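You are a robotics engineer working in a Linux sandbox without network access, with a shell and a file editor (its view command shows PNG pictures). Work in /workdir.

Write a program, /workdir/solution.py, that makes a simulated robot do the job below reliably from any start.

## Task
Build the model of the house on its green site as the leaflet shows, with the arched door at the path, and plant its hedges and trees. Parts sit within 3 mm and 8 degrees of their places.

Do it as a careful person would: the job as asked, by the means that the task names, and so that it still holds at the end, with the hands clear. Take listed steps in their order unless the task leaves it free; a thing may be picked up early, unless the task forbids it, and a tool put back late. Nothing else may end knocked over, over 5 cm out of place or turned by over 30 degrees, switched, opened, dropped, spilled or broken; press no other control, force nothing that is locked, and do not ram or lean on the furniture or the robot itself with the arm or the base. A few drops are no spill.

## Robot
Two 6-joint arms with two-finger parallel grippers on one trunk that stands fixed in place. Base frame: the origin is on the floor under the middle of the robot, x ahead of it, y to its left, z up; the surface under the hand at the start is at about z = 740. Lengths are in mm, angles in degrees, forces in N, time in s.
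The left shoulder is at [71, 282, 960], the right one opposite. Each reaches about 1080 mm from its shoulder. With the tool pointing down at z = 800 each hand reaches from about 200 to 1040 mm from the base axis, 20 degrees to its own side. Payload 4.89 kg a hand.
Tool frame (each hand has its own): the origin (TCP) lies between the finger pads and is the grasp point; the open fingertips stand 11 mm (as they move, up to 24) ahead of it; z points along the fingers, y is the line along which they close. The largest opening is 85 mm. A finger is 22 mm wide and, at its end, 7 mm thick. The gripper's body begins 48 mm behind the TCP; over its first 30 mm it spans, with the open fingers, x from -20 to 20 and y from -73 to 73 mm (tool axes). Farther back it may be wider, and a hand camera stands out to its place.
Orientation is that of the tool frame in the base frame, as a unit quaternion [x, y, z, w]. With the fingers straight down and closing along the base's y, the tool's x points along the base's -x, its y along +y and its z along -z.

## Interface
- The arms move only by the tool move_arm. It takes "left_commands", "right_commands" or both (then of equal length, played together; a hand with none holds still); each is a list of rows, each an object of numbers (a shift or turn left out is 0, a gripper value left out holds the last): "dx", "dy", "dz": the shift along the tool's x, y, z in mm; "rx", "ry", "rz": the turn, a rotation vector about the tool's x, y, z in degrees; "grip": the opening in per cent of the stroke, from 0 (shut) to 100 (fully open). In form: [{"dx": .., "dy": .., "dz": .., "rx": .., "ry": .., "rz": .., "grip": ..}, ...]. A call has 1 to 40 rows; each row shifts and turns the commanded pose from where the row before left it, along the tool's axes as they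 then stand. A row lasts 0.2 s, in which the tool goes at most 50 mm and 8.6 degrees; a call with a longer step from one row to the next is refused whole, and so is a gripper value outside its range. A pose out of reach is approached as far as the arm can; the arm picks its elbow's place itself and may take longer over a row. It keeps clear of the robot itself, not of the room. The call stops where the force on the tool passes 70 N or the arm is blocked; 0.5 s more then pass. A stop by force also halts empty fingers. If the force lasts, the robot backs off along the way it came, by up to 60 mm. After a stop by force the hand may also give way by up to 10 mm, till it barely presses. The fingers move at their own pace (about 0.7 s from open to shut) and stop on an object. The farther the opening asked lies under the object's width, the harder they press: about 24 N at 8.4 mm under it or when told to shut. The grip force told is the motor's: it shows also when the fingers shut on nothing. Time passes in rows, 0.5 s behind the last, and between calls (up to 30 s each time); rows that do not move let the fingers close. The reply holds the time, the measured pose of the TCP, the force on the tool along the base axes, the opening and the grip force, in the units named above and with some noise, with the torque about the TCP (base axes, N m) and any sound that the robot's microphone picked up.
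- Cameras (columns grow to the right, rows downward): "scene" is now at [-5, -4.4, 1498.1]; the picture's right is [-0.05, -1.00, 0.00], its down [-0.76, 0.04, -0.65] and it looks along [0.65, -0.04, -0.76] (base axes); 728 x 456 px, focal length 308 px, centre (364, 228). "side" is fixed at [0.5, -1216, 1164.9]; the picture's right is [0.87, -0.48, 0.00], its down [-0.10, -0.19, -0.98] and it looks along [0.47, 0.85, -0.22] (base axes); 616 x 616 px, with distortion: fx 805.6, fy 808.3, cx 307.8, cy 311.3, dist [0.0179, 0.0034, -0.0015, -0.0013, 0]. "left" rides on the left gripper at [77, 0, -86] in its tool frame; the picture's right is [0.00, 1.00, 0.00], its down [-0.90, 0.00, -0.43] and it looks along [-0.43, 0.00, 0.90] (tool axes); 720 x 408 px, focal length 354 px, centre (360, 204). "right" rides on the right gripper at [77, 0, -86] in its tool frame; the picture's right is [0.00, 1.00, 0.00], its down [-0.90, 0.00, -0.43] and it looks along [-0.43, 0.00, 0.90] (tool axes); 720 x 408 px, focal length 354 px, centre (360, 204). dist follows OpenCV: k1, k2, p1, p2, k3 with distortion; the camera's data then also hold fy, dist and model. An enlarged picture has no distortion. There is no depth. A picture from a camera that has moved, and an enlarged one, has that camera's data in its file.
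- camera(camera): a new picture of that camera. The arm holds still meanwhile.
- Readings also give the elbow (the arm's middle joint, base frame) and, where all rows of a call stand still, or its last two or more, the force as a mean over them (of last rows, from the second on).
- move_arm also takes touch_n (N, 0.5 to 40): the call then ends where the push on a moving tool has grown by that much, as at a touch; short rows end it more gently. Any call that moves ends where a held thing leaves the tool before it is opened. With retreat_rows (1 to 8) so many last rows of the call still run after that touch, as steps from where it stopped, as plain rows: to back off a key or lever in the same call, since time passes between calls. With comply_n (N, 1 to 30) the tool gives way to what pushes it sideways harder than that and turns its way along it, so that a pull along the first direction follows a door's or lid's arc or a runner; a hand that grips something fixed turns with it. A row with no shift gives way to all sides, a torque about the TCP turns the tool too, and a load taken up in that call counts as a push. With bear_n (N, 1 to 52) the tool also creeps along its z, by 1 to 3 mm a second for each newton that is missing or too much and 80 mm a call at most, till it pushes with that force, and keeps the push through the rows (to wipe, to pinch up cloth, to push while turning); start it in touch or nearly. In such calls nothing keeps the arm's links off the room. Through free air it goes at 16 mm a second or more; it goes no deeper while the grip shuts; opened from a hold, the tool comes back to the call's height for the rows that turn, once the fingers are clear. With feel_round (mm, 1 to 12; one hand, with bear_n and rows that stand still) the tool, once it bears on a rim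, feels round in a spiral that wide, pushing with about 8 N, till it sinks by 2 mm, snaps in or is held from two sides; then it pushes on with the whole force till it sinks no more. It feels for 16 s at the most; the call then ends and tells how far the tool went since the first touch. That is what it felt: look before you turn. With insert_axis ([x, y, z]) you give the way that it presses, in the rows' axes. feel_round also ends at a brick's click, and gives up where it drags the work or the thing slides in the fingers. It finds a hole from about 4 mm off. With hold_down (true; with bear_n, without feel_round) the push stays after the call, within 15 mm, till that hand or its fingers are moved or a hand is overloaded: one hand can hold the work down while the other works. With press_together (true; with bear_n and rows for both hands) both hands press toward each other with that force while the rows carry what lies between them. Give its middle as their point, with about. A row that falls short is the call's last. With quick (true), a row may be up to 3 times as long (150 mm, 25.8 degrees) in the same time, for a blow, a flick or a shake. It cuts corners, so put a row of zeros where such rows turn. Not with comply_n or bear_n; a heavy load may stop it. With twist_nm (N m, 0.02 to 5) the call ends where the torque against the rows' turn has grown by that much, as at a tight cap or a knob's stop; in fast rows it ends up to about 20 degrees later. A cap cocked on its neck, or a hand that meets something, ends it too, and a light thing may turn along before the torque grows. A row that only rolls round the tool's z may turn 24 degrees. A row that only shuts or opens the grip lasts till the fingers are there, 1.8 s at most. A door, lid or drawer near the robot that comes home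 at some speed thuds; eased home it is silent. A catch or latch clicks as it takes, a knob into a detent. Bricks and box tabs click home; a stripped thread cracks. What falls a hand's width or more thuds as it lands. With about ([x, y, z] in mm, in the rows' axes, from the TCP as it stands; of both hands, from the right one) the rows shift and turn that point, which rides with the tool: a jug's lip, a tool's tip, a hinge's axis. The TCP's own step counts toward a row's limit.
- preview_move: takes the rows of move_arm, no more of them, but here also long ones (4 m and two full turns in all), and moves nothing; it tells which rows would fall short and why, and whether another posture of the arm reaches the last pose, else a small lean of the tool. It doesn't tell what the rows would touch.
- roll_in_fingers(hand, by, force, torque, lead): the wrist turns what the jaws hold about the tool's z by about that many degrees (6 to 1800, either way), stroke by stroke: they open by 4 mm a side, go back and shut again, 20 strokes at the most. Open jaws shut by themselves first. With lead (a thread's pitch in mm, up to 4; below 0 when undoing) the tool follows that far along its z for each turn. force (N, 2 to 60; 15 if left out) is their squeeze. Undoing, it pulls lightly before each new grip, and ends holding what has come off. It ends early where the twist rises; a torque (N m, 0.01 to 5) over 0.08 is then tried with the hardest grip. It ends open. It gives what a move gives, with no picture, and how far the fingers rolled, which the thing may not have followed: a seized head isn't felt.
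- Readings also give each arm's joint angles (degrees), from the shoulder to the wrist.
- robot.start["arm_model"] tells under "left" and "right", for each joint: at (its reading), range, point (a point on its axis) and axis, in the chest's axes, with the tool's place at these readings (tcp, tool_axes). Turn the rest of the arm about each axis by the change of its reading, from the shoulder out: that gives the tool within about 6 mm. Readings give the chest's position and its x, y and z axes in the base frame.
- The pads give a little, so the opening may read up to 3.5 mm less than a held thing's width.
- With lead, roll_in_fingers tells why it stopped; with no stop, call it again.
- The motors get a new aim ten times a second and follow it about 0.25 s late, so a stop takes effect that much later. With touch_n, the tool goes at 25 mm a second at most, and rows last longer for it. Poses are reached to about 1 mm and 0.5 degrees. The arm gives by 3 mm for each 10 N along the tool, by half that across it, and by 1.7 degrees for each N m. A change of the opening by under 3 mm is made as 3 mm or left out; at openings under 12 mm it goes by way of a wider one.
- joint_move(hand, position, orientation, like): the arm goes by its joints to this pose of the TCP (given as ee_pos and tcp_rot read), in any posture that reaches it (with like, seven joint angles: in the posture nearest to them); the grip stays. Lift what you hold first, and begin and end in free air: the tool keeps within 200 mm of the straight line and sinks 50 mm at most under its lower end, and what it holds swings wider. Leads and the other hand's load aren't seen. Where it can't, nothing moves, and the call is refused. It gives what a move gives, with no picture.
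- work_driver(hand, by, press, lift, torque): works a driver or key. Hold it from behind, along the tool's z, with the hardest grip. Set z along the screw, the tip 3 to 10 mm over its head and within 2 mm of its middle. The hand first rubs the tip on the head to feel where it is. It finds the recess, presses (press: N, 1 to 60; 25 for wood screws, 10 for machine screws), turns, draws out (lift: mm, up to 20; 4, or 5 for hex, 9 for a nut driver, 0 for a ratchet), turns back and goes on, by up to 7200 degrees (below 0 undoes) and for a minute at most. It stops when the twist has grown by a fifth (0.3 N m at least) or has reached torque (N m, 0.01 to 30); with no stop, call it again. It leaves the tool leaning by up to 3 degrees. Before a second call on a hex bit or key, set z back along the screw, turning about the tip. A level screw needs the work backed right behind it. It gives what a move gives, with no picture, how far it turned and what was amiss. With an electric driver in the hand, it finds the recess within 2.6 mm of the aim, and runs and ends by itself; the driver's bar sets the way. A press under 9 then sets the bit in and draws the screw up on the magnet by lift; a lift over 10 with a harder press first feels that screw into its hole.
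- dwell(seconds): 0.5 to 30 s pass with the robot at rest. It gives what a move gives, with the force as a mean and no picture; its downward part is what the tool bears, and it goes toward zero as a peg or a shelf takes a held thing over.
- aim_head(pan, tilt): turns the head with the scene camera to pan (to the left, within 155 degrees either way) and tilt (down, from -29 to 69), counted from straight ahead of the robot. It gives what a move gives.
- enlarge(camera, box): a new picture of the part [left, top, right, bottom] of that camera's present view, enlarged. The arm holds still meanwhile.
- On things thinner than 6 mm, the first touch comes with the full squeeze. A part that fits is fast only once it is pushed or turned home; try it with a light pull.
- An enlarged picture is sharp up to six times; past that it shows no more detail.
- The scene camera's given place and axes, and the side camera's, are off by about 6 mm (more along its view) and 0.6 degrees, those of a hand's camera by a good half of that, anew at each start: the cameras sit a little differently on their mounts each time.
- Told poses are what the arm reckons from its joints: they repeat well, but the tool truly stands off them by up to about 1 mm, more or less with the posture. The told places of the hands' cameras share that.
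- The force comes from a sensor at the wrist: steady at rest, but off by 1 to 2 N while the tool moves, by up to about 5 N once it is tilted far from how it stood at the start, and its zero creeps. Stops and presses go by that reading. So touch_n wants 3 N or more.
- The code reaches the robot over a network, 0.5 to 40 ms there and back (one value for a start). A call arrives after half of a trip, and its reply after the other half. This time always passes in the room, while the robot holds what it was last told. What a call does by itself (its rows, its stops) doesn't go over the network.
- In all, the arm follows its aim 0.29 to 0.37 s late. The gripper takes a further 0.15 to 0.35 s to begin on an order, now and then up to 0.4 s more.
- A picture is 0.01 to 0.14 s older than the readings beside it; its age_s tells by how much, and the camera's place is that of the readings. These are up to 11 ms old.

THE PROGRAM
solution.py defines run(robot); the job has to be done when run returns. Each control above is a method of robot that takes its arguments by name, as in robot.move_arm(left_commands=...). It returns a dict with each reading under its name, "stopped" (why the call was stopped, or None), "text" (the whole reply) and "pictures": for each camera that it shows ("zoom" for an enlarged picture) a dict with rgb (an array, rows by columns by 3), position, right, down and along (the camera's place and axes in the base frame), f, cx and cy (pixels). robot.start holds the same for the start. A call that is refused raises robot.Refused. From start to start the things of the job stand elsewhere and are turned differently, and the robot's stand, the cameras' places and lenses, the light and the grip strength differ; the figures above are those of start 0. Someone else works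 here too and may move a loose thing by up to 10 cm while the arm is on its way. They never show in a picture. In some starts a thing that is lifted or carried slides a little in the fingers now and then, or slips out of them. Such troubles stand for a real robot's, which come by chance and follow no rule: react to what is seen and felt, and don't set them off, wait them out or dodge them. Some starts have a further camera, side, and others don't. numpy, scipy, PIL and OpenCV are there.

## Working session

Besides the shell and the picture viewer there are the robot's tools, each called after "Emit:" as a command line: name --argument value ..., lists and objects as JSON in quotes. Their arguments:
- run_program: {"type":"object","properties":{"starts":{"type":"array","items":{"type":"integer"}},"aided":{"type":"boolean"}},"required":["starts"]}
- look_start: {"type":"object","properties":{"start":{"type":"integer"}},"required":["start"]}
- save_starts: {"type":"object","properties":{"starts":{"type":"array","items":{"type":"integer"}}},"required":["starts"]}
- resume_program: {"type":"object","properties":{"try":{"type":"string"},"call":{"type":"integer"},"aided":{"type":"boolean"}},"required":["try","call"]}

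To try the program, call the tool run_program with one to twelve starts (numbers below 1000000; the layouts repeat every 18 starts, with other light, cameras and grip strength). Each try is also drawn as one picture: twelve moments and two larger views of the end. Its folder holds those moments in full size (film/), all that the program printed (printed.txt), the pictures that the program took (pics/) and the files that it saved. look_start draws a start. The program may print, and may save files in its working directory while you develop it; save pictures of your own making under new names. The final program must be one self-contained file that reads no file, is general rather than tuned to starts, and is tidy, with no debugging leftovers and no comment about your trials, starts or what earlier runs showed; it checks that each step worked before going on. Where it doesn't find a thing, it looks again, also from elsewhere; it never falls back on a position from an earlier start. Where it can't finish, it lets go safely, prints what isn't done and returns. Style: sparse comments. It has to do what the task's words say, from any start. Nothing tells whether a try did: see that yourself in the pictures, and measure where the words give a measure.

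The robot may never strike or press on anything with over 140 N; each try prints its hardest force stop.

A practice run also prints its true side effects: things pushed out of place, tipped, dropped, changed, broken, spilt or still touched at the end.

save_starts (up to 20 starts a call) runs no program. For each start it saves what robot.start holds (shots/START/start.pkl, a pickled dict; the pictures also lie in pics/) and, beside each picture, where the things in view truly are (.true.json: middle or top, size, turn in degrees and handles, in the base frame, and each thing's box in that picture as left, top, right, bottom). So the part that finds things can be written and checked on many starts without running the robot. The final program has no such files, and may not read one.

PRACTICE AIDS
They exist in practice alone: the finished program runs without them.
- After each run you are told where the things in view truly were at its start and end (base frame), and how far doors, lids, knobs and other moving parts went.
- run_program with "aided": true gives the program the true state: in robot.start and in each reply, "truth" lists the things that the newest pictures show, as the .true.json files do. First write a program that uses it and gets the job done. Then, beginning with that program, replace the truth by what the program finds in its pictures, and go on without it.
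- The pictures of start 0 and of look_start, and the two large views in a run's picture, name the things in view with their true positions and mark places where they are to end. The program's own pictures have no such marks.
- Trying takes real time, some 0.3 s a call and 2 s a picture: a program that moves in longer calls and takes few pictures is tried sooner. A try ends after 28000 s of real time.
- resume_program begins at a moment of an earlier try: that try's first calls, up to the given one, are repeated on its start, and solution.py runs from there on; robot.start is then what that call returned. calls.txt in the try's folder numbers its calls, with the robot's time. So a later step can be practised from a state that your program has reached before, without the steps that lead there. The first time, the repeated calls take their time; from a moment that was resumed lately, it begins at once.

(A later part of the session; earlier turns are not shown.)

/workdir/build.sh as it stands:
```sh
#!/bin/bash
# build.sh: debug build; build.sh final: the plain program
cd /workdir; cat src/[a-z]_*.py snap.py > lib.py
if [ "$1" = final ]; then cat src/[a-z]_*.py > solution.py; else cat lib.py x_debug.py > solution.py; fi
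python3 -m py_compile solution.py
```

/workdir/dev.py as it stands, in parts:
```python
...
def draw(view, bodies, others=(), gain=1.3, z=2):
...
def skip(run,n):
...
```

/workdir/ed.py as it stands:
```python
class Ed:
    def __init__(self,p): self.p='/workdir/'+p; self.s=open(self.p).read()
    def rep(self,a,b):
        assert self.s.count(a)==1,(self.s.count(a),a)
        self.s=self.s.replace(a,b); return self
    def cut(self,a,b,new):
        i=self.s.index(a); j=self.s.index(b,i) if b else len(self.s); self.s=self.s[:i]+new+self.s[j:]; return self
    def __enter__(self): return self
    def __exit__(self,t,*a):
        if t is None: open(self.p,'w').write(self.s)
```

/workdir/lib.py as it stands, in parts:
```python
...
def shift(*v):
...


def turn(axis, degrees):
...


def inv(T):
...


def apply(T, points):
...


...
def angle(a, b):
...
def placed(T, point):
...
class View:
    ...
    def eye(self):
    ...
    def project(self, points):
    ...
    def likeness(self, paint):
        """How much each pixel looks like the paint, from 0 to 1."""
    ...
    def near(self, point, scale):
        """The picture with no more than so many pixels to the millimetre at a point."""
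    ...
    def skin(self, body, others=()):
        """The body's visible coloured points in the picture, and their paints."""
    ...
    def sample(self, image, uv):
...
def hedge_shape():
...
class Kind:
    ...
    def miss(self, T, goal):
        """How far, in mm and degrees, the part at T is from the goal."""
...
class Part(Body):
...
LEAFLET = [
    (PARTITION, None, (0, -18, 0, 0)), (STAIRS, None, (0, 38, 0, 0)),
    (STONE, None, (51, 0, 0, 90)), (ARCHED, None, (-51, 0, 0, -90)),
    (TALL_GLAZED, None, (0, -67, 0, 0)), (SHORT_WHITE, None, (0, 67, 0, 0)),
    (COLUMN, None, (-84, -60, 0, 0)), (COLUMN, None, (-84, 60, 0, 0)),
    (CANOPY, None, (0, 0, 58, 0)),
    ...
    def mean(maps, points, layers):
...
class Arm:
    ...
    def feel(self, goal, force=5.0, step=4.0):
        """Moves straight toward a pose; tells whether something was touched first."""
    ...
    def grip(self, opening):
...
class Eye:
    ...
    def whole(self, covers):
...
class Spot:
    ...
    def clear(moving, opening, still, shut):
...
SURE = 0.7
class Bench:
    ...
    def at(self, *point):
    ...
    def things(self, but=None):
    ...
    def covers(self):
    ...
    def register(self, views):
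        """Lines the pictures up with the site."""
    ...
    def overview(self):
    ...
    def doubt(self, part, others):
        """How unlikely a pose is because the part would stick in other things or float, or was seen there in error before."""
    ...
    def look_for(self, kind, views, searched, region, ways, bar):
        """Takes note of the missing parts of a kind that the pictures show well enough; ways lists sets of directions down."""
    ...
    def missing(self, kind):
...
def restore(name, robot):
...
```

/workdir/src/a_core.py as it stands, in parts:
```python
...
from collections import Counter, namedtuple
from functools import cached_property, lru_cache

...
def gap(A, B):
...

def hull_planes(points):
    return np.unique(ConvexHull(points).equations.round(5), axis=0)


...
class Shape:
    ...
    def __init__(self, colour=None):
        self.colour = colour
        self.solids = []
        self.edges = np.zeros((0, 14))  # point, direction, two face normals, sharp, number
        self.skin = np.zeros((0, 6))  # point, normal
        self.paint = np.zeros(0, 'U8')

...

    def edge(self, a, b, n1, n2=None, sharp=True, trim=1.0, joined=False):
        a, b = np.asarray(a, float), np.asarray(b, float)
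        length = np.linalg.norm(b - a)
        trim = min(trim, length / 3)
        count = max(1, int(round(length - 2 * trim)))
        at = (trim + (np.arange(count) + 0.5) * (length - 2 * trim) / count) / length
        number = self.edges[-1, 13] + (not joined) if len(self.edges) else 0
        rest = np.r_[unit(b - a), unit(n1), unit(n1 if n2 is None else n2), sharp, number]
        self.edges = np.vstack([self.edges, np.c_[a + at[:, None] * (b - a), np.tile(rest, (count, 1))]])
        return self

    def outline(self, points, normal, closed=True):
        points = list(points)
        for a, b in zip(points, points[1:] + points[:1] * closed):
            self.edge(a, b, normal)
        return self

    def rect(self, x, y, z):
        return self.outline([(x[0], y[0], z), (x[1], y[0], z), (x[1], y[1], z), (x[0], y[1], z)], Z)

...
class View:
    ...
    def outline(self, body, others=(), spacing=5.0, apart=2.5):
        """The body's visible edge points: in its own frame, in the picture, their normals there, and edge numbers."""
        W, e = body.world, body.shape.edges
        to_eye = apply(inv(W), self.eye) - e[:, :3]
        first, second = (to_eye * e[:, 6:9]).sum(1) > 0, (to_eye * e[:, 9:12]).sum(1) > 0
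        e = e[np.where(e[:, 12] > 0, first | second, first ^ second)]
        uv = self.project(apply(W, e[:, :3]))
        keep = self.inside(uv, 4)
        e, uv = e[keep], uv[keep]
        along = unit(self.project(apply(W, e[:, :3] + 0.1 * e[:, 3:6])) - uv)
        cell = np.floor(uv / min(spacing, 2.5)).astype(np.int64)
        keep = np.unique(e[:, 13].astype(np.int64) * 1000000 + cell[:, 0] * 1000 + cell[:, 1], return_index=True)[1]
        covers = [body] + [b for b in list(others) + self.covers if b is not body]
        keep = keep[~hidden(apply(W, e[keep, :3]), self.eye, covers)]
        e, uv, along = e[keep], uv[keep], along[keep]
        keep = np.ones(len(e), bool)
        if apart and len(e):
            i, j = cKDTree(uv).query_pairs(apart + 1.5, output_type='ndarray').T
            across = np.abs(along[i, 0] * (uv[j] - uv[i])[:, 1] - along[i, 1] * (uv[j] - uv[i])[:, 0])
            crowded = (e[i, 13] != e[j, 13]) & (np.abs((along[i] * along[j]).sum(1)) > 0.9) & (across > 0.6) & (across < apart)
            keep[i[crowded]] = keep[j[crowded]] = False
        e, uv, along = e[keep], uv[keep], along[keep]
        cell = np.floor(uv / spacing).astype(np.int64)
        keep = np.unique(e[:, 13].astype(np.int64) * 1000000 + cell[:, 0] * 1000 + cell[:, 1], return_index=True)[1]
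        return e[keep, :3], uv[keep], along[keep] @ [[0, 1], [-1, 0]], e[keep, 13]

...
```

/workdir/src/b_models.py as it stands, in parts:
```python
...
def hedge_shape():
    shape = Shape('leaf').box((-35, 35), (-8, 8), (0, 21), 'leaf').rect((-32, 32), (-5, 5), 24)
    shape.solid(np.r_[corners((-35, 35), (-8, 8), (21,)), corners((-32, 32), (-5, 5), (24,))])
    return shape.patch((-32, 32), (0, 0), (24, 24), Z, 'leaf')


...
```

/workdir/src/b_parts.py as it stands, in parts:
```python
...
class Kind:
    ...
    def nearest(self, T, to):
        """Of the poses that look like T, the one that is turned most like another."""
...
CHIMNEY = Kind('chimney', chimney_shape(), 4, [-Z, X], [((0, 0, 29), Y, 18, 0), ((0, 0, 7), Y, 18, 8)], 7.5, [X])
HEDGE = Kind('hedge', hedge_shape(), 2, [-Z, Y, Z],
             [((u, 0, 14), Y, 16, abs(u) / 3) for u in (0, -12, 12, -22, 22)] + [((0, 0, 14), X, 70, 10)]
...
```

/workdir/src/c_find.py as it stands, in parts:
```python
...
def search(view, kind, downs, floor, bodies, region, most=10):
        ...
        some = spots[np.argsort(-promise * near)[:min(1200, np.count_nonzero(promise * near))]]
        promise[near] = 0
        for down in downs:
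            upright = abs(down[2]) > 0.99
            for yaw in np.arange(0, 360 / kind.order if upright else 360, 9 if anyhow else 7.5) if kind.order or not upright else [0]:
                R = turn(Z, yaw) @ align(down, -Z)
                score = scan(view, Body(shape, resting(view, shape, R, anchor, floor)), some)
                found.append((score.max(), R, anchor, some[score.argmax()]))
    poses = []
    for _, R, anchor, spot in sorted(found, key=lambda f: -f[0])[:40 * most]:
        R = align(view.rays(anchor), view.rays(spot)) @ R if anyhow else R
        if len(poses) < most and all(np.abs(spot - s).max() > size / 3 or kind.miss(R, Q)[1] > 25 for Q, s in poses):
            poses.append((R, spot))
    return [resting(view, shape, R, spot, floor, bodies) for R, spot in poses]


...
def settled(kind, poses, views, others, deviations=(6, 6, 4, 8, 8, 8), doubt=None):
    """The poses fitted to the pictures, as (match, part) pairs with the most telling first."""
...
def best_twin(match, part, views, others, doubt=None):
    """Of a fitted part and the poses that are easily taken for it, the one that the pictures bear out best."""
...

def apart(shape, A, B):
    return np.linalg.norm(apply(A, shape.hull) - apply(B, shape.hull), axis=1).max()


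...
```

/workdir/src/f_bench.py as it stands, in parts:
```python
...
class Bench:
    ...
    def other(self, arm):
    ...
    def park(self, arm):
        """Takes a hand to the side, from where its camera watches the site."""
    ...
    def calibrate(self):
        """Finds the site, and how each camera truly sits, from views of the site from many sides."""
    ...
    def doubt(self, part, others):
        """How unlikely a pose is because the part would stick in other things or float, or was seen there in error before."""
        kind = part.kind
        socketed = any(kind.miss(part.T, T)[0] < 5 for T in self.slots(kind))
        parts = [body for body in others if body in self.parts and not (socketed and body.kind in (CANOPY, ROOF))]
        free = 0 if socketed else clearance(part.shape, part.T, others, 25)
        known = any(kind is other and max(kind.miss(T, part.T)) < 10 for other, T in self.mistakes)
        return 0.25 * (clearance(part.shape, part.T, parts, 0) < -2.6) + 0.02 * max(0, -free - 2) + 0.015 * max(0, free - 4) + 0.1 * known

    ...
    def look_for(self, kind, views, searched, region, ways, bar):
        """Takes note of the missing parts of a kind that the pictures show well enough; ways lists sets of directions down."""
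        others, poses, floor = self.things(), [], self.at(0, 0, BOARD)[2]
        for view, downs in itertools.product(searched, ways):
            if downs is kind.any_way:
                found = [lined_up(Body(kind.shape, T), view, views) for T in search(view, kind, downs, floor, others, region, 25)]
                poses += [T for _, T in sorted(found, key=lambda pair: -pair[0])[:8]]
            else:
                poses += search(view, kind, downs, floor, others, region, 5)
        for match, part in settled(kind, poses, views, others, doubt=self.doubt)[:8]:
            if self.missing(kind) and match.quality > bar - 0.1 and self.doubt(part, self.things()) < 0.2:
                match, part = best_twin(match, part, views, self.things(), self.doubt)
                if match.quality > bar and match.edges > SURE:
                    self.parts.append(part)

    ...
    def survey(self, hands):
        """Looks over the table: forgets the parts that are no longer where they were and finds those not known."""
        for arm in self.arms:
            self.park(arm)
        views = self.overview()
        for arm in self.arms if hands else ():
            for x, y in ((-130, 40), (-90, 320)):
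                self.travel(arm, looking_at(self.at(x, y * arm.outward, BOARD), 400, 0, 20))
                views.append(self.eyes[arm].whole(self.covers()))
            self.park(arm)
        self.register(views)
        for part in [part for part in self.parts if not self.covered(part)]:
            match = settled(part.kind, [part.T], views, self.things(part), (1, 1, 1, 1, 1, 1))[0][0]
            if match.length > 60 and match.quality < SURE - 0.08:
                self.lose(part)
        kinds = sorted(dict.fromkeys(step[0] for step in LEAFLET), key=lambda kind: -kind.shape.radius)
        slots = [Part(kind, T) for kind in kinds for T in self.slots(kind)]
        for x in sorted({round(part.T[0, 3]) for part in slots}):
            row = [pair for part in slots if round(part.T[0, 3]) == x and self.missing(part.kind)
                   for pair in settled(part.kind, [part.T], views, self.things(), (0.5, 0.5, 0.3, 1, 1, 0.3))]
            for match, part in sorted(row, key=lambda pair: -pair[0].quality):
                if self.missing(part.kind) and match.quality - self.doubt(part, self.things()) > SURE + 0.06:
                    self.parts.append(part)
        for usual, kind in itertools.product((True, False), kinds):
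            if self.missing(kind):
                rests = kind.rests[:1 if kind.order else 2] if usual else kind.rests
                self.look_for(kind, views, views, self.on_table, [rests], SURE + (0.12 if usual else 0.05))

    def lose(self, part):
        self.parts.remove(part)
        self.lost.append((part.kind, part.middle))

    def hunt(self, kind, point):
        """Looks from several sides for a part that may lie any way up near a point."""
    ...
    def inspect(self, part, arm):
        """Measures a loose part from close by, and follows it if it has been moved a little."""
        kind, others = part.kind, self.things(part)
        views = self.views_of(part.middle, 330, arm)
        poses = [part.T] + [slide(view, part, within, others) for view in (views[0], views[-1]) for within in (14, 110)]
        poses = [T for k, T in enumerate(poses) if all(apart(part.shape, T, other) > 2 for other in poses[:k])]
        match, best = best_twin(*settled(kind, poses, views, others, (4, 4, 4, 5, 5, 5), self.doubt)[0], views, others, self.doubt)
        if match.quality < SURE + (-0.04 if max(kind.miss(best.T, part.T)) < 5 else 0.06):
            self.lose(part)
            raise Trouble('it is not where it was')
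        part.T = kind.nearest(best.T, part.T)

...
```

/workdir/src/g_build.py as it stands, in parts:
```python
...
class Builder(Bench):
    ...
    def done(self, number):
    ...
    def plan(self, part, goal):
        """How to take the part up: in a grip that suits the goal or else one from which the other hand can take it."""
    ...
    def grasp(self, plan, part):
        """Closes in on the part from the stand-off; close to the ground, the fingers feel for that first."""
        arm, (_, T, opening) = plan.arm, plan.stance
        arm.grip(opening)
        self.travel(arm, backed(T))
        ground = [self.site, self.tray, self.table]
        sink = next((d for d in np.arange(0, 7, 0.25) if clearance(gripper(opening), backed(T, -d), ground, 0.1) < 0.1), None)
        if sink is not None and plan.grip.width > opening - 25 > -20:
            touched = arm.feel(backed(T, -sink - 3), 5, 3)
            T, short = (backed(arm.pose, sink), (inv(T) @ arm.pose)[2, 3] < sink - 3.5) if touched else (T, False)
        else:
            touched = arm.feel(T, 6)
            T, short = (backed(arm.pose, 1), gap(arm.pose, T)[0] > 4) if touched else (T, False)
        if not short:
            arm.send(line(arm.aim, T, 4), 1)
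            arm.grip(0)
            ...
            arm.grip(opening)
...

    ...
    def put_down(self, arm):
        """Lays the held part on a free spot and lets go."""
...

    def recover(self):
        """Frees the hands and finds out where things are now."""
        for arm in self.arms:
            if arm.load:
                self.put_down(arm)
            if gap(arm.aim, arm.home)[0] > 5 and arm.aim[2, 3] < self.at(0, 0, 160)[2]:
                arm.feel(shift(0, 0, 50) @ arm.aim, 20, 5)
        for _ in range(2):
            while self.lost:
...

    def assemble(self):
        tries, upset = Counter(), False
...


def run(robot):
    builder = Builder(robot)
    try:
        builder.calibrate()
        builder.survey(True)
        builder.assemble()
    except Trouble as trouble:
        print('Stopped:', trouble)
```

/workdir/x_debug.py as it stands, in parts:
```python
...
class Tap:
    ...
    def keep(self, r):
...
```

```bash
cd /workdir; cat > t6.py <<'EOF'
from dev import *
import lib
run=int(sys.argv[1]); kind=globals()[sys.argv[2]]
n=min(int(f.split('/')[-1].split('_')[0]) for f in glob.glob(f'runs/017_start{run}/o/*_survey.pkl'))
b=skip(f'017_start{run}',n); views=b.overview()
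for arm in b.arms:
    for _ in range(2): views.append(b.eyes[arm].whole(b.covers()))
b.register(views)
s=restore(f'v/s{run}.pkl',None); b.parts=[p for p in s.parts if p.kind is not kind]
st=lib.settled
def sett(*a,**k):
    r=st(*a,**k); print('--')
    for m,p in r[:8]: print(f'{m.edges:.2f} {m.colours:.2f} q{m.quality:.2f} e{m.evidence:.1f} d{b.doubt(p,b.things()):.2f}',apply(inv(b.site.T),p.middle),round(angle(p.T[:3,2],Z)))
    return r
lib.settled=sett
b.look_for(kind,views,views,b.on_table,[kind.rests[:1 if kind.order else 2]],SURE+.12)
if b.missing(kind): b.look_for(kind,views,views,b.on_table,[kind.rests],SURE+.05)
EOF
python3 t6.py 5 HEDGE > /tmp/o1 & python3 t6.py 6 HEDGE; wait; cat /tmp/o1
```

```text
--
0.69 0.71 q0.67 e3.3 d0.03 [  63.83 -113.66    9.57] 2
0.64 0.73 q0.66 e3.3 d0.00 [  60.81 -112.9    11.07] 2
0.72 0.65 q0.65 e2.8 d0.04 [ 61.64 104.98   9.93] 6
0.75 0.42 q0.61 e2.4 d0.01 [-141.51  -94.69    9.51] 0
0.74 0.71 q0.61 e2.3 d0.12 [-245.09   95.42  -24.07] 12
0.73 0.71 q0.61 e2.2 d0.12 [-244.79   95.34  -24.51] 11
0.63 0.65 q0.61 e2.2 d0.02 [ 59.72 105.06  11.56] 7
0.63 0.54 q0.60 e2.1 d0.00 [-137.01   76.54   11.84] 1
--
0.91 0.80 q0.80 e5.3 d0.08 [-247.95   94.81  -19.04] 170
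0.88 0.79 q0.78 e4.9 d0.08 [-247.2    95.24  -21.64] 172
0.81 0.71 q0.71 e3.4 d0.08 [-242.83  -27.82  -23.62] 176
0.64 0.73 q0.66 e3.3 d0.00 [  60.81 -112.9    11.07] 2
0.77 0.65 q0.62 e2.4 d0.11 [-248.76   91.95  -26.98] 77
0.74 0.71 q0.61 e2.3 d0.12 [-245.09   95.42  -24.07] 12
0.78 0.58 q0.62 e2.2 d0.10 [-246.94   95.21  -25.83] 98
0.73 0.71 q0.61 e2.2 d0.12 [-244.79   95.34  -24.51] 11
--
0.93 0.75 q0.85 e7.9 d0.02 [-249.63   94.56  -14.04] 11
--
0.81 0.60 q0.67 e3.5 d0.08 [-244.7   -27.96  -20.92] 4
--
0.65 0.59 q0.53 e0.4 d0.10 [  64.61 -113.32    6.24] 177
--
0.72 0.69 q0.71 e4.2 d0.00 [  60.49 -113.5    11.24] 2
0.71 0.69 q0.68 e3.7 d0.02 [  60.95 -112.71   12.49] 8
0.53 0.91 q0.64 e3.2 d0.00 [-266.    -58.31  -21.42] 7
0.64 0.63 q0.64 e2.9 d0.00 [-137.22  -94.7    11.92] 1
0.71 0.54 q0.62 e2.5 d0.04 [-134.93  -95.27   10.16] 13
0.51 0.84 q0.61 e2.3 d0.00 [-266.32  -58.29  -21.85] 5
0.68 0.62 q0.63 e2.3 d0.04 [ 62.11 112.45   9.39] 5
0.77 0.53 q0.61 e2.2 d0.08 [71.23 76.82  6.61] 4
--
0.92 0.95 q0.93 e8.5 d0.00 [-260.83  -59.48  -26.76] 93
0.92 0.95 q0.93 e8.5 d0.00 [-260.82  -59.47  -26.75] 93
0.92 0.95 q0.93 e8.5 d0.00 [-260.81  -59.48  -26.76] 93
0.92 0.95 q0.93 e8.5 d0.00 [-260.8   -59.48  -26.75] 93
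0.92 0.94 q0.93 e8.3 d0.00 [-263.25  -59.04  -26.58] 89
0.92 0.94 q0.93 e8.3 d0.00 [-263.26  -59.04  -26.58] 89
0.92 0.94 q0.93 e8.3 d0.00 [-263.25  -59.04  -26.57] 89
0.92 0.94 q0.93 e8.3 d0.00 [-263.26  -59.04  -26.58] 89
--
0.92 0.94 q0.93 e8.3 d0.00 [-263.27  -59.03  -26.56] 89
```

```bash
cd /workdir; python3 - <<'EOF'
from ed import Ed
with Ed('src/b_parts.py') as e:
    e.rep("hedge_shape(), 2, [-Z, Y, Z],","hedge_shape(), 2, [-Z, (1, 0, -3), Y, Z],")
with Ed('src/c_find.py') as e:
    e.cut("    poses = []\n    for _, T in sorted(found, key=lambda pair: -pair[0]):","def apart(",'''    return distinct(body.shape, [T for _, T in sorted(found, key=lambda pair: -pair[0])], 4.5, most)


def distinct(shape, poses, by, most):
    """The first few of the poses that lie more than so many mm apart."""
    out = []
    for T in poses:
        if len(out) < most and all(apart(shape, T, other) > by for other in out):
            out.append(T)
    return out


''')
with Ed('src/f_bench.py') as e:
    e.rep('''        for match, part in settled(kind, poses, views, others, doubt=self.doubt)[:8]:
''','''        poses = [kind.nearest(part.T, np.eye(4)) for _, part in settled(kind, poses, views, others, doubt=self.doubt)]
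        for match, part in settled(kind, distinct(kind.shape, poses, 5, 8), views, others, doubt=self.doubt):
''')
    e.rep('''                rests = kind.rests[:1 if kind.order else 2] if usual else kind.rests
                self.look_for(kind, views, views, self.on_table, [rests], SURE + (0.12 if usual else 0.05))
''','''                self.look_for(kind, views, views, self.on_table, [kind.rests[:2] if usual else kind.rests], SURE + (0.12 if usual else 0.05))
''')
    e.rep('''        poses = [T for k, T in enumerate(poses) if all(apart(part.shape, T, other) > 2 for other in poses[:k])]
        match, best = best_twin(*settled(kind, poses, views, others, (4, 4, 4, 5, 5, 5), self.doubt)[0], views, others, self.doubt)
''','''        for by in (2, 1000):
            pairs = settled(kind, distinct(part.shape, poses, by, 5), views, others, (4, 4, 4, 5, 5, 5), self.doubt)
            poses = [fitted.T for _, fitted in pairs]
        match, best = best_twin(*pairs[0], views, others, self.doubt)
''')
EOF
./build.sh; sed -i 's/kind.rests\[:1 if kind.order else 2\]/kind.rests[:2]/' t6.py; python3 t6.py 5 HEDGE > /tmp/o1 & python3 t6.py 6 HEDGE | awk '/--/{n=0} n++<5'; wait; cat /tmp/o1| awk '/--/{n=0} n++<5'
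```

```text
--
0.97 0.73 q0.89 e9.1 d0.00 [-251.06   94.8   -12.67] 17
0.97 0.73 q0.90 e9.0 d0.00 [-251.23   94.8   -12.65] 17
0.96 0.70 q0.88 e8.6 d0.00 [-251.19   94.    -13.31] 19
0.87 0.74 q0.83 e7.4 d0.00 [-245.8   -24.45  -12.82] 16
--
0.97 0.73 q0.89 e9.1 d0.00 [-251.05   94.8   -12.68] 17
0.92 0.75 q0.87 e8.4 d0.00 [-245.79  -25.72  -11.5 ] 19
0.83 0.65 q0.71 e4.5 d0.06 [-242.92  -26.44  -16.03] 19
0.79 0.76 q0.70 e4.4 d0.08 [-247.69   93.27  -12.99] 11
--
0.96 0.82 q0.91 e7.6 d0.00 [-250.09   94.76  -15.57] 163
--
0.91 0.83 q0.88 e7.1 d0.00 [-244.78  -25.75  -14.26] 161
--
0.91 0.46 q0.77 e6.2 d0.00 [-246.81  131.83  -10.74] 17
0.73 0.73 q0.73 e5.2 d0.00 [-243.82  135.1   -11.12] 18
0.73 0.73 q0.73 e5.2 d0.00 [-243.82  135.08  -11.09] 18
0.53 0.91 q0.64 e3.2 d0.00 [-266.    -58.31  -21.42] 7
--
0.91 0.46 q0.77 e6.2 d0.00 [-246.82  131.81  -10.74] 17
0.72 0.79 q0.66 e3.6 d0.08 [-242.4   131.51   -9.59] 19
0.52 0.84 q0.62 e2.5 d0.00 [-266.34  -58.13  -21.72] 5
0.71 0.54 q0.62 e2.5 d0.04 [-134.88  -94.79   10.09] 13
--
0.90 0.59 q0.79 e5.5 d0.01 [-245.12  131.83  -14.82] 163
--
0.92 0.95 q0.93 e8.5 d0.00 [-260.83  -59.48  -26.76] 93
0.92 0.95 q0.93 e8.5 d0.00 [-260.82  -59.47  -26.75] 93
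0.92 0.95 q0.93 e8.5 d0.00 [-260.81  -59.48  -26.76] 93
0.92 0.95 q0.93 e8.5 d0.00 [-260.8   -59.48  -26.75] 93
--
0.92 0.95 q0.93 e8.6 d0.00 [-260.8   -59.48  -26.8 ] 93
0.92 0.94 q0.93 e8.3 d0.00 [-263.24  -59.03  -26.55] 89
0.91 0.46 q0.77 e6.2 d0.00 [-246.82  131.81  -10.74] 17
0.63 0.95 q0.73 e4.1 d0.00 [-265.87  -58.24  -21.78] 172
--
0.92 0.94 q0.93 e8.3 d0.00 [-263.26  -59.03  -26.56] 89
--
0.90 0.59 q0.79 e5.5 d0.01 [-245.12  131.83  -14.82] 163
```

```bash
cd /workdir; cat >> t6.py <<'EOF'
lib.settled=st
m,p=settled(kind,[placed(turn(Z,-39)@turn(Y,-22),(0,0,0))@shift(-kind.shape.middle)*1+placed(np.zeros((4,4)),b.at(-246,132,-11))],views,b.things())[0]
print(m.edges,m.colours,apply(inv(b.site.T),p.middle),angle(p.T[:3,2],Z))
ims=[]
for v in views:
    v=v.near(p.middle,1.6); uv,pa=v.skin(p,b.things())
    if len(uv):
        t=v.sample(v.tones,uv)-np.r_[v.mount.white,0]; l=v.sample(v.likeness('leaf'),uv)
        print(len(uv),l.mean(),'bad',np.median(t[l<.4],0),(l<.4).sum(),'good',np.median(t[l>=.4],0))
        im=draw(v,[p],b.things(),z=3); c=v.project(p.middle)*3; ims.append(cv2.getRectSubPix(im,(400,400),tuple(map(float,c))))
cv2.imwrite('v/a.jpg',np.hstack(ims))
EOF
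sed -i 's/^b.look_for/#b.look_for/; s/^if b.missing/#if b.missing/' t6.py; python3 t6.py 5 HEDGE
```

```text
0.9055352882117195 0.45683594702792757 [-246.8   131.81  -10.74] 17.151029933487468
28 0.34530106 bad [ 0.21 -0.43 -1.19] 18 good [-0.34 -0.64 -0.76]
28 0.31709957 bad [ 0.2  -0.46 -1.44] 20 good [-0.34 -0.64 -0.93]
13 0.7274418 bad [ 0.03 -0.48 -1.9 ] 3 good [-0.39 -0.65 -0.99]
28 0.7024154 bad [-0.06 -0.99 -2.07] 7 good [ 0.   -0.65 -2.36]
34 0.35805643 bad [ 0.09 -0.27 -1.12] 23 good [-0.39 -0.63 -0.8 ]
```

View /workdir/v/a.jpg

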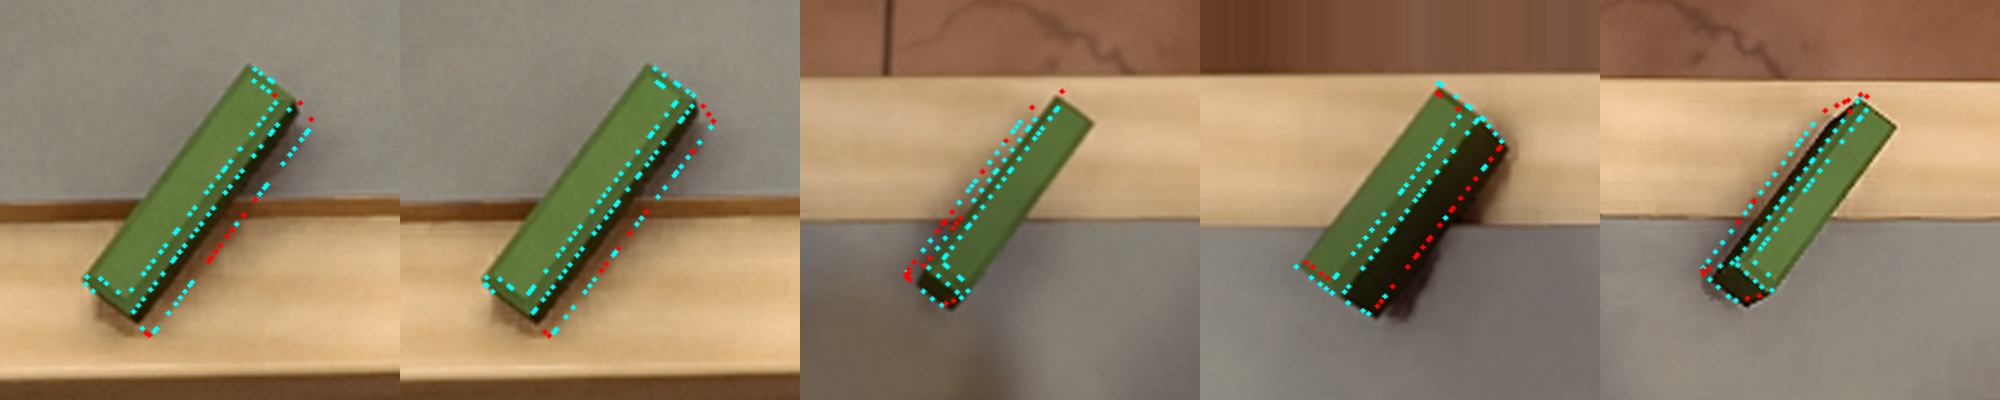

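```bash
cd /workdir; python3 - <<'EOF'
from ed import Ed
with Ed('src/a_core.py') as e:
    e.rep("# point, direction, two face normals, sharp, number","# point, direction, two face normals, strength (0: only as an outline), number")
    e.rep("def edge(self, a, b, n1, n2=None, sharp=True, trim=1.0, joined=False):","def edge(self, a, b, n1, n2=None, sharp=1.0, trim=1.0, joined=False):")
    e.rep('''    def outline(self, points, normal, closed=True):''','''    def outline(self, points, normal, closed=True, sharp=1.0):''')
    e.rep("            self.edge(a, b, normal)\n","            self.edge(a, b, normal, sharp=sharp)\n")
    e.rep('''    def rect(self, x, y, z):
        return self.outline([(x[0], y[0], z), (x[1], y[0], z), (x[1], y[1], z), (x[0], y[1], z)], Z)''','''    def rect(self, x, y, z, sharp=1.0):
        return self.outline([(x[0], y[0], z), (x[1], y[0], z), (x[1], y[1], z), (x[0], y[1], z)], Z, sharp=sharp)''')
    e.rep('''            keep[i[crowded]] = keep[j[crowded]] = False
''','''            faint = e[:, 12] == FAINT
            keep[i[crowded & (faint[i] >= faint[j])]] = keep[j[crowded & (faint[j] >= faint[i])]] = False
''')
    e.rep('''def hull_planes(points):''','''FAINT = 0.5


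def hull_planes(points):''')
with Ed('src/b_models.py') as e:
    e.rep(".rect((-32, 32), (-5, 5), 24)",".rect((-32, 32), (-5, 5), 24, FAINT)")
EOF
./build.sh; sed -i 's/^#b.look_for/b.look_for/; s/^#if b.missing/if b.missing/' t6.py; sed -i '/^lib.settled=st$/,$d' t6.py;  python3 t6.py 5 HEDGE > /tmp/o1 & python3 t6.py 6 HEDGE | awk '/--/{n=0} n++<4'; wait; cat /tmp/o1| awk '/--/{n=0} n++<4'
```

```text
--
0.97 0.73 q0.89 e9.1 d0.00 [-250.99   94.77  -12.73] 17
0.97 0.73 q0.89 e9.0 d0.00 [-251.01   94.76  -12.73] 17
0.97 0.73 q0.89 e9.0 d0.00 [-250.98   94.76  -12.74] 17
--
0.97 0.73 q0.89 e9.0 d0.00 [-250.98   94.76  -12.73] 17
0.92 0.75 q0.87 e8.3 d0.00 [-245.75  -25.72  -11.49] 19
0.80 0.76 q0.71 e4.8 d0.08 [-250.65   94.18  -11.01] 18
--
0.96 0.82 q0.91 e7.6 d0.00 [-250.08   94.76  -15.57] 163
--
0.91 0.83 q0.88 e7.1 d0.00 [-244.79  -25.75  -14.26] 161
--
0.93 0.48 q0.80 e6.7 d0.00 [-245.63  132.65  -11.74] 19
0.84 0.71 q0.74 e5.3 d0.06 [-242.31  134.31  -15.57] 22
0.73 0.72 q0.73 e5.2 d0.00 [-243.81  135.06  -11.12] 18
--
0.94 0.78 q0.89 e9.0 d0.00 [-245.11  133.65  -10.74] 22
0.84 0.71 q0.74 e5.3 d0.06 [-242.35  134.33  -15.56] 22
0.60 0.95 q0.70 e4.5 d0.00 [-264.48  -58.69  -19.23] 20
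--
0.93 0.85 q0.91 e7.7 d0.00 [-244.01  133.67  -13.51] 158
--
0.92 0.95 q0.93 e8.5 d0.00 [-260.83  -59.48  -26.76] 93
0.92 0.95 q0.93 e8.5 d0.00 [-260.82  -59.47  -26.75] 93
0.92 0.95 q0.93 e8.5 d0.00 [-260.81  -59.48  -26.76] 93
--
0.92 0.95 q0.93 e8.6 d0.00 [-260.8   -59.48  -26.8 ] 93
0.92 0.94 q0.93 e8.3 d0.00 [-263.25  -59.04  -26.56] 89
0.63 0.95 q0.73 e4.1 d0.00 [-265.87  -58.24  -21.78] 172
--
0.92 0.94 q0.93 e8.3 d0.00 [-263.26  -59.03  -26.55] 89
```

```bash
cd /workdir; python3 - <<'EOF'
from ed import Ed
with Ed('src/f_bench.py') as e:
    e.rep("        self.lost.append((part.kind, part.middle))\n","        self.lost.append(part)\n")
    e.rep("any(kind is other and max(kind.miss(T, part.T)) < 10 for other, T in self.mistakes)","any(other.kind is kind and max(kind.miss(other.T, part.T)) < 10 for other in self.mistakes)")
with Ed('src/g_build.py') as e:
    e.rep("np.arange(0, 7, 0.25) if clearance","np.arange(0, 3.6, 0.25) if clearance")
    e.rep("        if sink is not None and plan.grip.width > opening - 25 > -20:\n","        if sink is not None:\n")
    e.cut("        for _ in range(2):\n            while self.lost:","    def assemble(",'''        self.follow_up()
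        self.survey(False)
        self.follow_up()

    def follow_up(self):
        """Looks for each lost part near where it was last known to be."""
        while self.lost:
            part = self.lost.pop()
            if self.missing(part.kind):
                self.hunt(part.kind, part.middle)
            if self.missing(part.kind):
                self.mistakes.append(part)

''')
    e.cut("def run(robot):",None,'''def run(robot):
    builder = Builder(robot)
    try:
        builder.calibrate()
        builder.survey(True)
        builder.assemble()
    except (Trouble, robot.Refused) as trouble:
        print('Stopped:', trouble)
        for arm in builder.arms:
            with suppress(Trouble, robot.Refused):
                builder.free(arm)
                builder.park(arm)
    left = [step[0].name for number, step in enumerate(LEAFLET) if not builder.done(number)]
    print('Not in place: ' + ', '.join(left) if left else 'The house is built and planted.')
''')
    e.rep('''    def recover(self):
        """Frees the hands and finds out where things are now."""
        for arm in self.arms:
            if arm.load:
                self.put_down(arm)
            if gap(arm.aim, arm.home)[0] > 5 and arm.aim[2, 3] < self.at(0, 0, 160)[2]:
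                arm.feel(shift(0, 0, 50) @ arm.aim, 20, 5)
''','''    def free(self, arm):
        """Lays down what the hand holds and lifts it clear."""
        if arm.load:
            self.put_down(arm)
        if gap(arm.aim, arm.home)[0] > 5 and arm.aim[2, 3] < self.at(0, 0, 160)[2]:
            arm.feel(shift(0, 0, 50) @ arm.aim, 20, 5)

    def recover(self):
        """Frees the hands and finds out where things are now."""
        for arm in self.arms:
            self.free(arm)
''')
with Ed('src/a_core.py') as e:
    e.rep("from functools import","from contextlib import suppress\nfrom functools import")
EOF
./build.sh
```

```text
(no output)
```

Emit:
run_program --starts '[2,5,3,6]' --aided true

```text
start 2: the program ran to its end; ended at 1033 s after 671 calls; force stops 0; side effects: none; picture: runs/018_start2/film.png
truly, at the start (base frame, mm): arched wall middle [763.0, 142.0, 788.0], turned -90.0 degrees; stone wall middle [720.0, 142.0, 788.0], turned -90.0 degrees; long slatted wall middle [677.0, 142.0, 782.0], turned -90.0 degrees; long slatted wall middle [634.0, 142.0, 782.0], turned -90.0 degrees; short white wall middle [763.0, 284.0, 788.0], turned -90.0 degrees; tall glazed wall middle [720.0, 284.0, 788.0], turned -90.0 degrees; short slatted wall middle [677.0, 284.0, 782.0], turned -90.0 degrees; low glazed wall middle [634.0, 284.0, 782.0], turned -90.0 degrees; partition middle [591.0, 284.0, 784.0], turned -90.0 degrees; staircase middle [511.0, 135.0, 779.0], turned -13.0 degrees; porch column middle [515.0, 306.0, 790.0], turned -90.0 degrees; porch column middle [515.0, 254.0, 790.0], turned -90.0 degrees; canopy floor middle [703.0, -372.0, 777.0], turned -90.0 degrees; flat roof middle [518.0, -392.0,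 768.0], turned -176.0 degrees; chimney middle [587.0, 211.0, 774.0], turned 40.0 degrees; hedge middle [471.0, -31.0, 764.0], turned 95.0 degrees
truly, at the end (base frame, mm): arched wall middle [649.0, -100.0, 799.0], turned -90.0 degrees; stone wall middle [751.0, -100.0, 799.0], turned 90.0 degrees; long slatted wall middle [751.0, -101.0, 862.0], turned -90.0 degrees; long slatted wall middle [648.0, -101.0, 862.0], turned -90.0 degrees; short white wall middle [700.0, -33.0, 799.0], turned 180.0 degrees; tall glazed wall middle [700.0, -167.0, 799.0], turned 0.0 degrees; short slatted wall middle [699.0, -34.0, 862.0], turned 180.0 degrees; low glazed wall middle [700.0, -168.0, 862.0], turned 0.0 degrees; partition middle [700.0, -118.0, 795.0], turned 0.0 degrees; staircase middle [700.0, -62.0, 795.0], turned -90.0 degrees; porch column middle [616.0, -40.0, 797.0], turned -90.0 degrees; porch column middle [616.0, -160.0, 797.0], turned -90.0 degrees; canopy floor middle [681.0, -101.0, 852.0], turned -90.0 degrees; flat roof middle [700.0, -100.0, 900.0], turned -90.0 degrees; chimney middle [728.0, -54.0, 913.0], turned 90.0 degrees; hedge middle [573.0, -25.0, 780.0], turned -90.0 degrees
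hedge: it is not where it was
The house is built and planted.
1040s real, cpu 247, 671 calls, placed 20

start 5: the program ran to its end; ended at 1332 s after 777 calls; force stops 0; side effects: none; picture: runs/018_start5/film.png
truly, at the start (base frame, mm): arched wall middle [763.0, 192.0, 788.0], turned -90.0 degrees; stone wall middle [720.0, 192.0, 788.0], turned -90.0 degrees; long slatted wall middle [677.0, 192.0, 782.0], turned -90.0 degrees; long slatted wall middle [634.0, 192.0, 782.0], turned -90.0 degrees; short white wall middle [763.0, 334.0, 788.0], turned -90.0 degrees; tall glazed wall middle [720.0, 334.0, 788.0], turned -90.0 degrees; short slatted wall middle [677.0, 334.0, 782.0], turned -90.0 degrees; low glazed wall middle [634.0, 334.0, 782.0], turned -90.0 degrees; partition middle [591.0, 334.0, 784.0], turned -90.0 degrees; staircase middle [542.0, 187.0, 779.0], turned 14.0 degrees; porch column middle [515.0, 356.0, 790.0], turned -90.0 degrees; porch column middle [515.0, 304.0, 790.0], turned -90.0 degrees; canopy floor middle [703.0, -322.0, 777.0], turned -90.0 degrees; flat roof middle [530.0, -322.0, 768.0], turned -90.0 degrees; chimney middle [566.0, 270.0, 774.0], turned -109.0 degrees; hedge middle [455.0, 83.0, 763.0], turned -39.0 degrees
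truly, at the end (base frame, mm): arched wall middle [648.0, -50.0, 799.0], turned -90.0 degrees; stone wall middle [751.0, -50.0, 799.0], turned 90.0 degrees; long slatted wall middle [750.0, -51.0, 862.0], turned 90.0 degrees; long slatted wall middle [648.0, -51.0, 862.0], turned 90.0 degrees; short white wall middle [700.0, 17.0, 799.0], turned 180.0 degrees; tall glazed wall middle [700.0, -117.0, 799.0], turned 180.0 degrees; short slatted wall middle [699.0, 16.0, 862.0], turned 180.0 degrees; low glazed wall middle [699.0, -118.0, 862.0], turned 180.0 degrees; partition middle [700.0, -68.0, 795.0], turned 0.0 degrees; staircase middle [700.0, -12.0, 795.0], turned -90.0 degrees; porch column middle [616.0, 10.0, 797.0], turned -28.0 degrees; porch column middle [615.0, -110.0, 797.0], turned -90.0 degrees; canopy floor middle [681.0, -51.0, 852.0], turned -90.0 degrees; flat roof middle [699.0, -50.0, 900.0], turned -90.0 degrees; chimney middle [727.0, -4.0, 913.0], turned 0.0 degrees; hedge middle [573.0, 25.0, 780.0], turned 90.0 degrees
column: it slipped out of the fingers
long slatted wall: it slipped out of the fingers
round tree: it sits badly in the fingers
The house is built and planted.
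1398s real, cpu 432, 777 calls, placed 20

start 3: the program ran to its end; ended at 1073 s after 685 calls; force stops 0; side effects: none; picture: runs/018_start3/film.png
truly, at the start (base frame, mm): arched wall middle [813.0, 142.0, 788.0], turned -90.0 degrees; stone wall middle [770.0, 142.0, 788.0], turned -90.0 degrees; long slatted wall middle [727.0, 142.0, 782.0], turned -90.0 degrees; long slatted wall middle [684.0, 142.0, 782.0], turned -90.0 degrees; short white wall middle [813.0, 284.0, 788.0], turned -90.0 degrees; tall glazed wall middle [770.0, 284.0, 788.0], turned -90.0 degrees; short slatted wall middle [727.0, 284.0, 782.0], turned -90.0 degrees; low glazed wall middle [684.0, 284.0, 782.0], turned -90.0 degrees; partition middle [641.0, 284.0, 784.0], turned -90.0 degrees; staircase middle [545.0, 32.0, 779.0], turned 51.0 degrees; porch column middle [565.0, 306.0, 790.0], turned -90.0 degrees; porch column middle [565.0, 254.0, 790.0], turned -90.0 degrees; canopy floor middle [753.0, -372.0, 777.0], turned -90.0 degrees; flat roof middle [571.0, -380.0, 768.0], turned -161.0 degrees; chimney middle [652.0, 206.0, 774.0], turned -52.0 degrees; hedge middle [557.0, -77.0, 764.0], turned 81.0 degrees
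truly, at the end (base frame, mm): arched wall middle [699.0, -100.0, 799.0], turned -90.0 degrees; stone wall middle [801.0, -100.0, 799.0], turned -90.0 degrees; long slatted wall middle [801.0, -100.0, 862.0], turned -90.0 degrees; long slatted wall middle [699.0, -100.0, 862.0], turned 90.0 degrees; short white wall middle [750.0, -33.0, 799.0], turned -180.0 degrees; tall glazed wall middle [750.0, -167.0, 799.0], turned 0.0 degrees; short slatted wall middle [750.0, -33.0, 862.0], turned -180.0 degrees; low glazed wall middle [751.0, -167.0, 862.0], turned -180.0 degrees; partition middle [750.0, -118.0, 795.0], turned 0.0 degrees; staircase middle [750.0, -62.0, 795.0], turned -90.0 degrees; porch column middle [666.0, -40.0, 797.0], turned -101.0 degrees; porch column middle [666.0, -160.0, 797.0], turned -90.0 degrees; canopy floor middle [732.0, -100.0, 852.0], turned -90.0 degrees; flat roof middle [749.0, -101.0, 900.0], turned -90.0 degrees; chimney middle [777.0, -55.0, 913.0], turned 0.0 degrees; hedge middle [623.0, -25.0, 780.0], turned -90.0 degrees
long slatted wall: it slipped out of the fingers
hedge: it is not where it was
The house is built and planted.
1085s real, cpu 292, 685 calls, placed 20

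start 6: the program ran to its end; ended at 473 s after 276 calls; force stops 0; side effects: none; picture: runs/018_start6/film.png
truly, at the start (base frame, mm): arched wall middle [763.0, 142.0, 788.0], turned -90.0 degrees; stone wall middle [720.0, 142.0, 788.0], turned -90.0 degrees; long slatted wall middle [677.0, 142.0, 782.0], turned -90.0 degrees; long slatted wall middle [634.0, 142.0, 782.0], turned -90.0 degrees; short white wall middle [763.0, 284.0, 788.0], turned -90.0 degrees; tall glazed wall middle [720.0, 284.0, 788.0], turned -90.0 degrees; short slatted wall middle [677.0, 284.0, 782.0], turned -90.0 degrees; low glazed wall middle [634.0, 284.0, 782.0], turned -90.0 degrees; partition middle [591.0, 284.0, 784.0], turned -90.0 degrees; staircase middle [504.0, 134.0, 779.0], turned -90.0 degrees; porch column middle [515.0, 306.0, 790.0], turned -90.0 degrees; porch column middle [515.0, 254.0, 790.0], turned -90.0 degrees; canopy floor middle [703.0, -372.0, 777.0], turned -90.0 degrees; flat roof middle [536.0, -393.0, 768.0], turned 80.0 degrees; chimney middle [565.0, 185.0, 774.0], turned -90.0 degrees; hedge middle [449.0, -6.0, 761.0], turned 150.0 degrees
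truly, at the end (base frame, mm): arched wall middle [649.0, -100.0, 799.0], turned -90.0 degrees; stone wall middle [751.0, -101.0, 799.0], turned -90.0 degrees; long slatted wall middle [677.0, 142.0, 782.0], turned -90.0 degrees; long slatted wall middle [638.0, 142.0, 782.0], turned -90.0 degrees; short white wall middle [715.0, 210.0, 766.0], turned -89.0 degrees; tall glazed wall middle [701.0, -167.0, 799.0], turned 0.0 degrees; short slatted wall middle [677.0, 284.0, 782.0], turned -90.0 degrees; low glazed wall middle [634.0, 284.0, 782.0], turned -90.0 degrees; partition middle [700.0, -119.0, 795.0], turned 0.0 degrees; staircase middle [700.0, -62.0, 795.0], turned -90.0 degrees; porch column middle [515.0, 306.0, 790.0], turned -90.0 degrees; porch column middle [515.0, 254.0, 790.0], turned -90.0 degrees; canopy floor middle [703.0, -372.0, 777.0], turned -90.0 degrees; flat roof middle [536.0, -393.0, 768.0], turned 80.0 degrees; chimney middle [565.0, 185.0, 774.0], turned -90.0 degrees; hedge middle [448.0, -6.0, 761.0], turned 149.0 degrees
staircase: stopped on the way
staircase: it slipped out of the fingers
short white wall: it slipped out of the fingers
short white wall: no grip suits
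short white wall: no grip suits
short white wall: no grip suits
short white wall: no grip suits
short white wall: no grip suits
short white wall: no grip suits
Stopped: no grip suits
Not in place: short white wall, column, column, canopy floor, long slatted wall, long slatted wall, low glazed wall, short slatted wall, roof, chimney, cypress, round tree, round tree, hedge, hedge
566s real, cpu 213, 276 calls, placed 5
```

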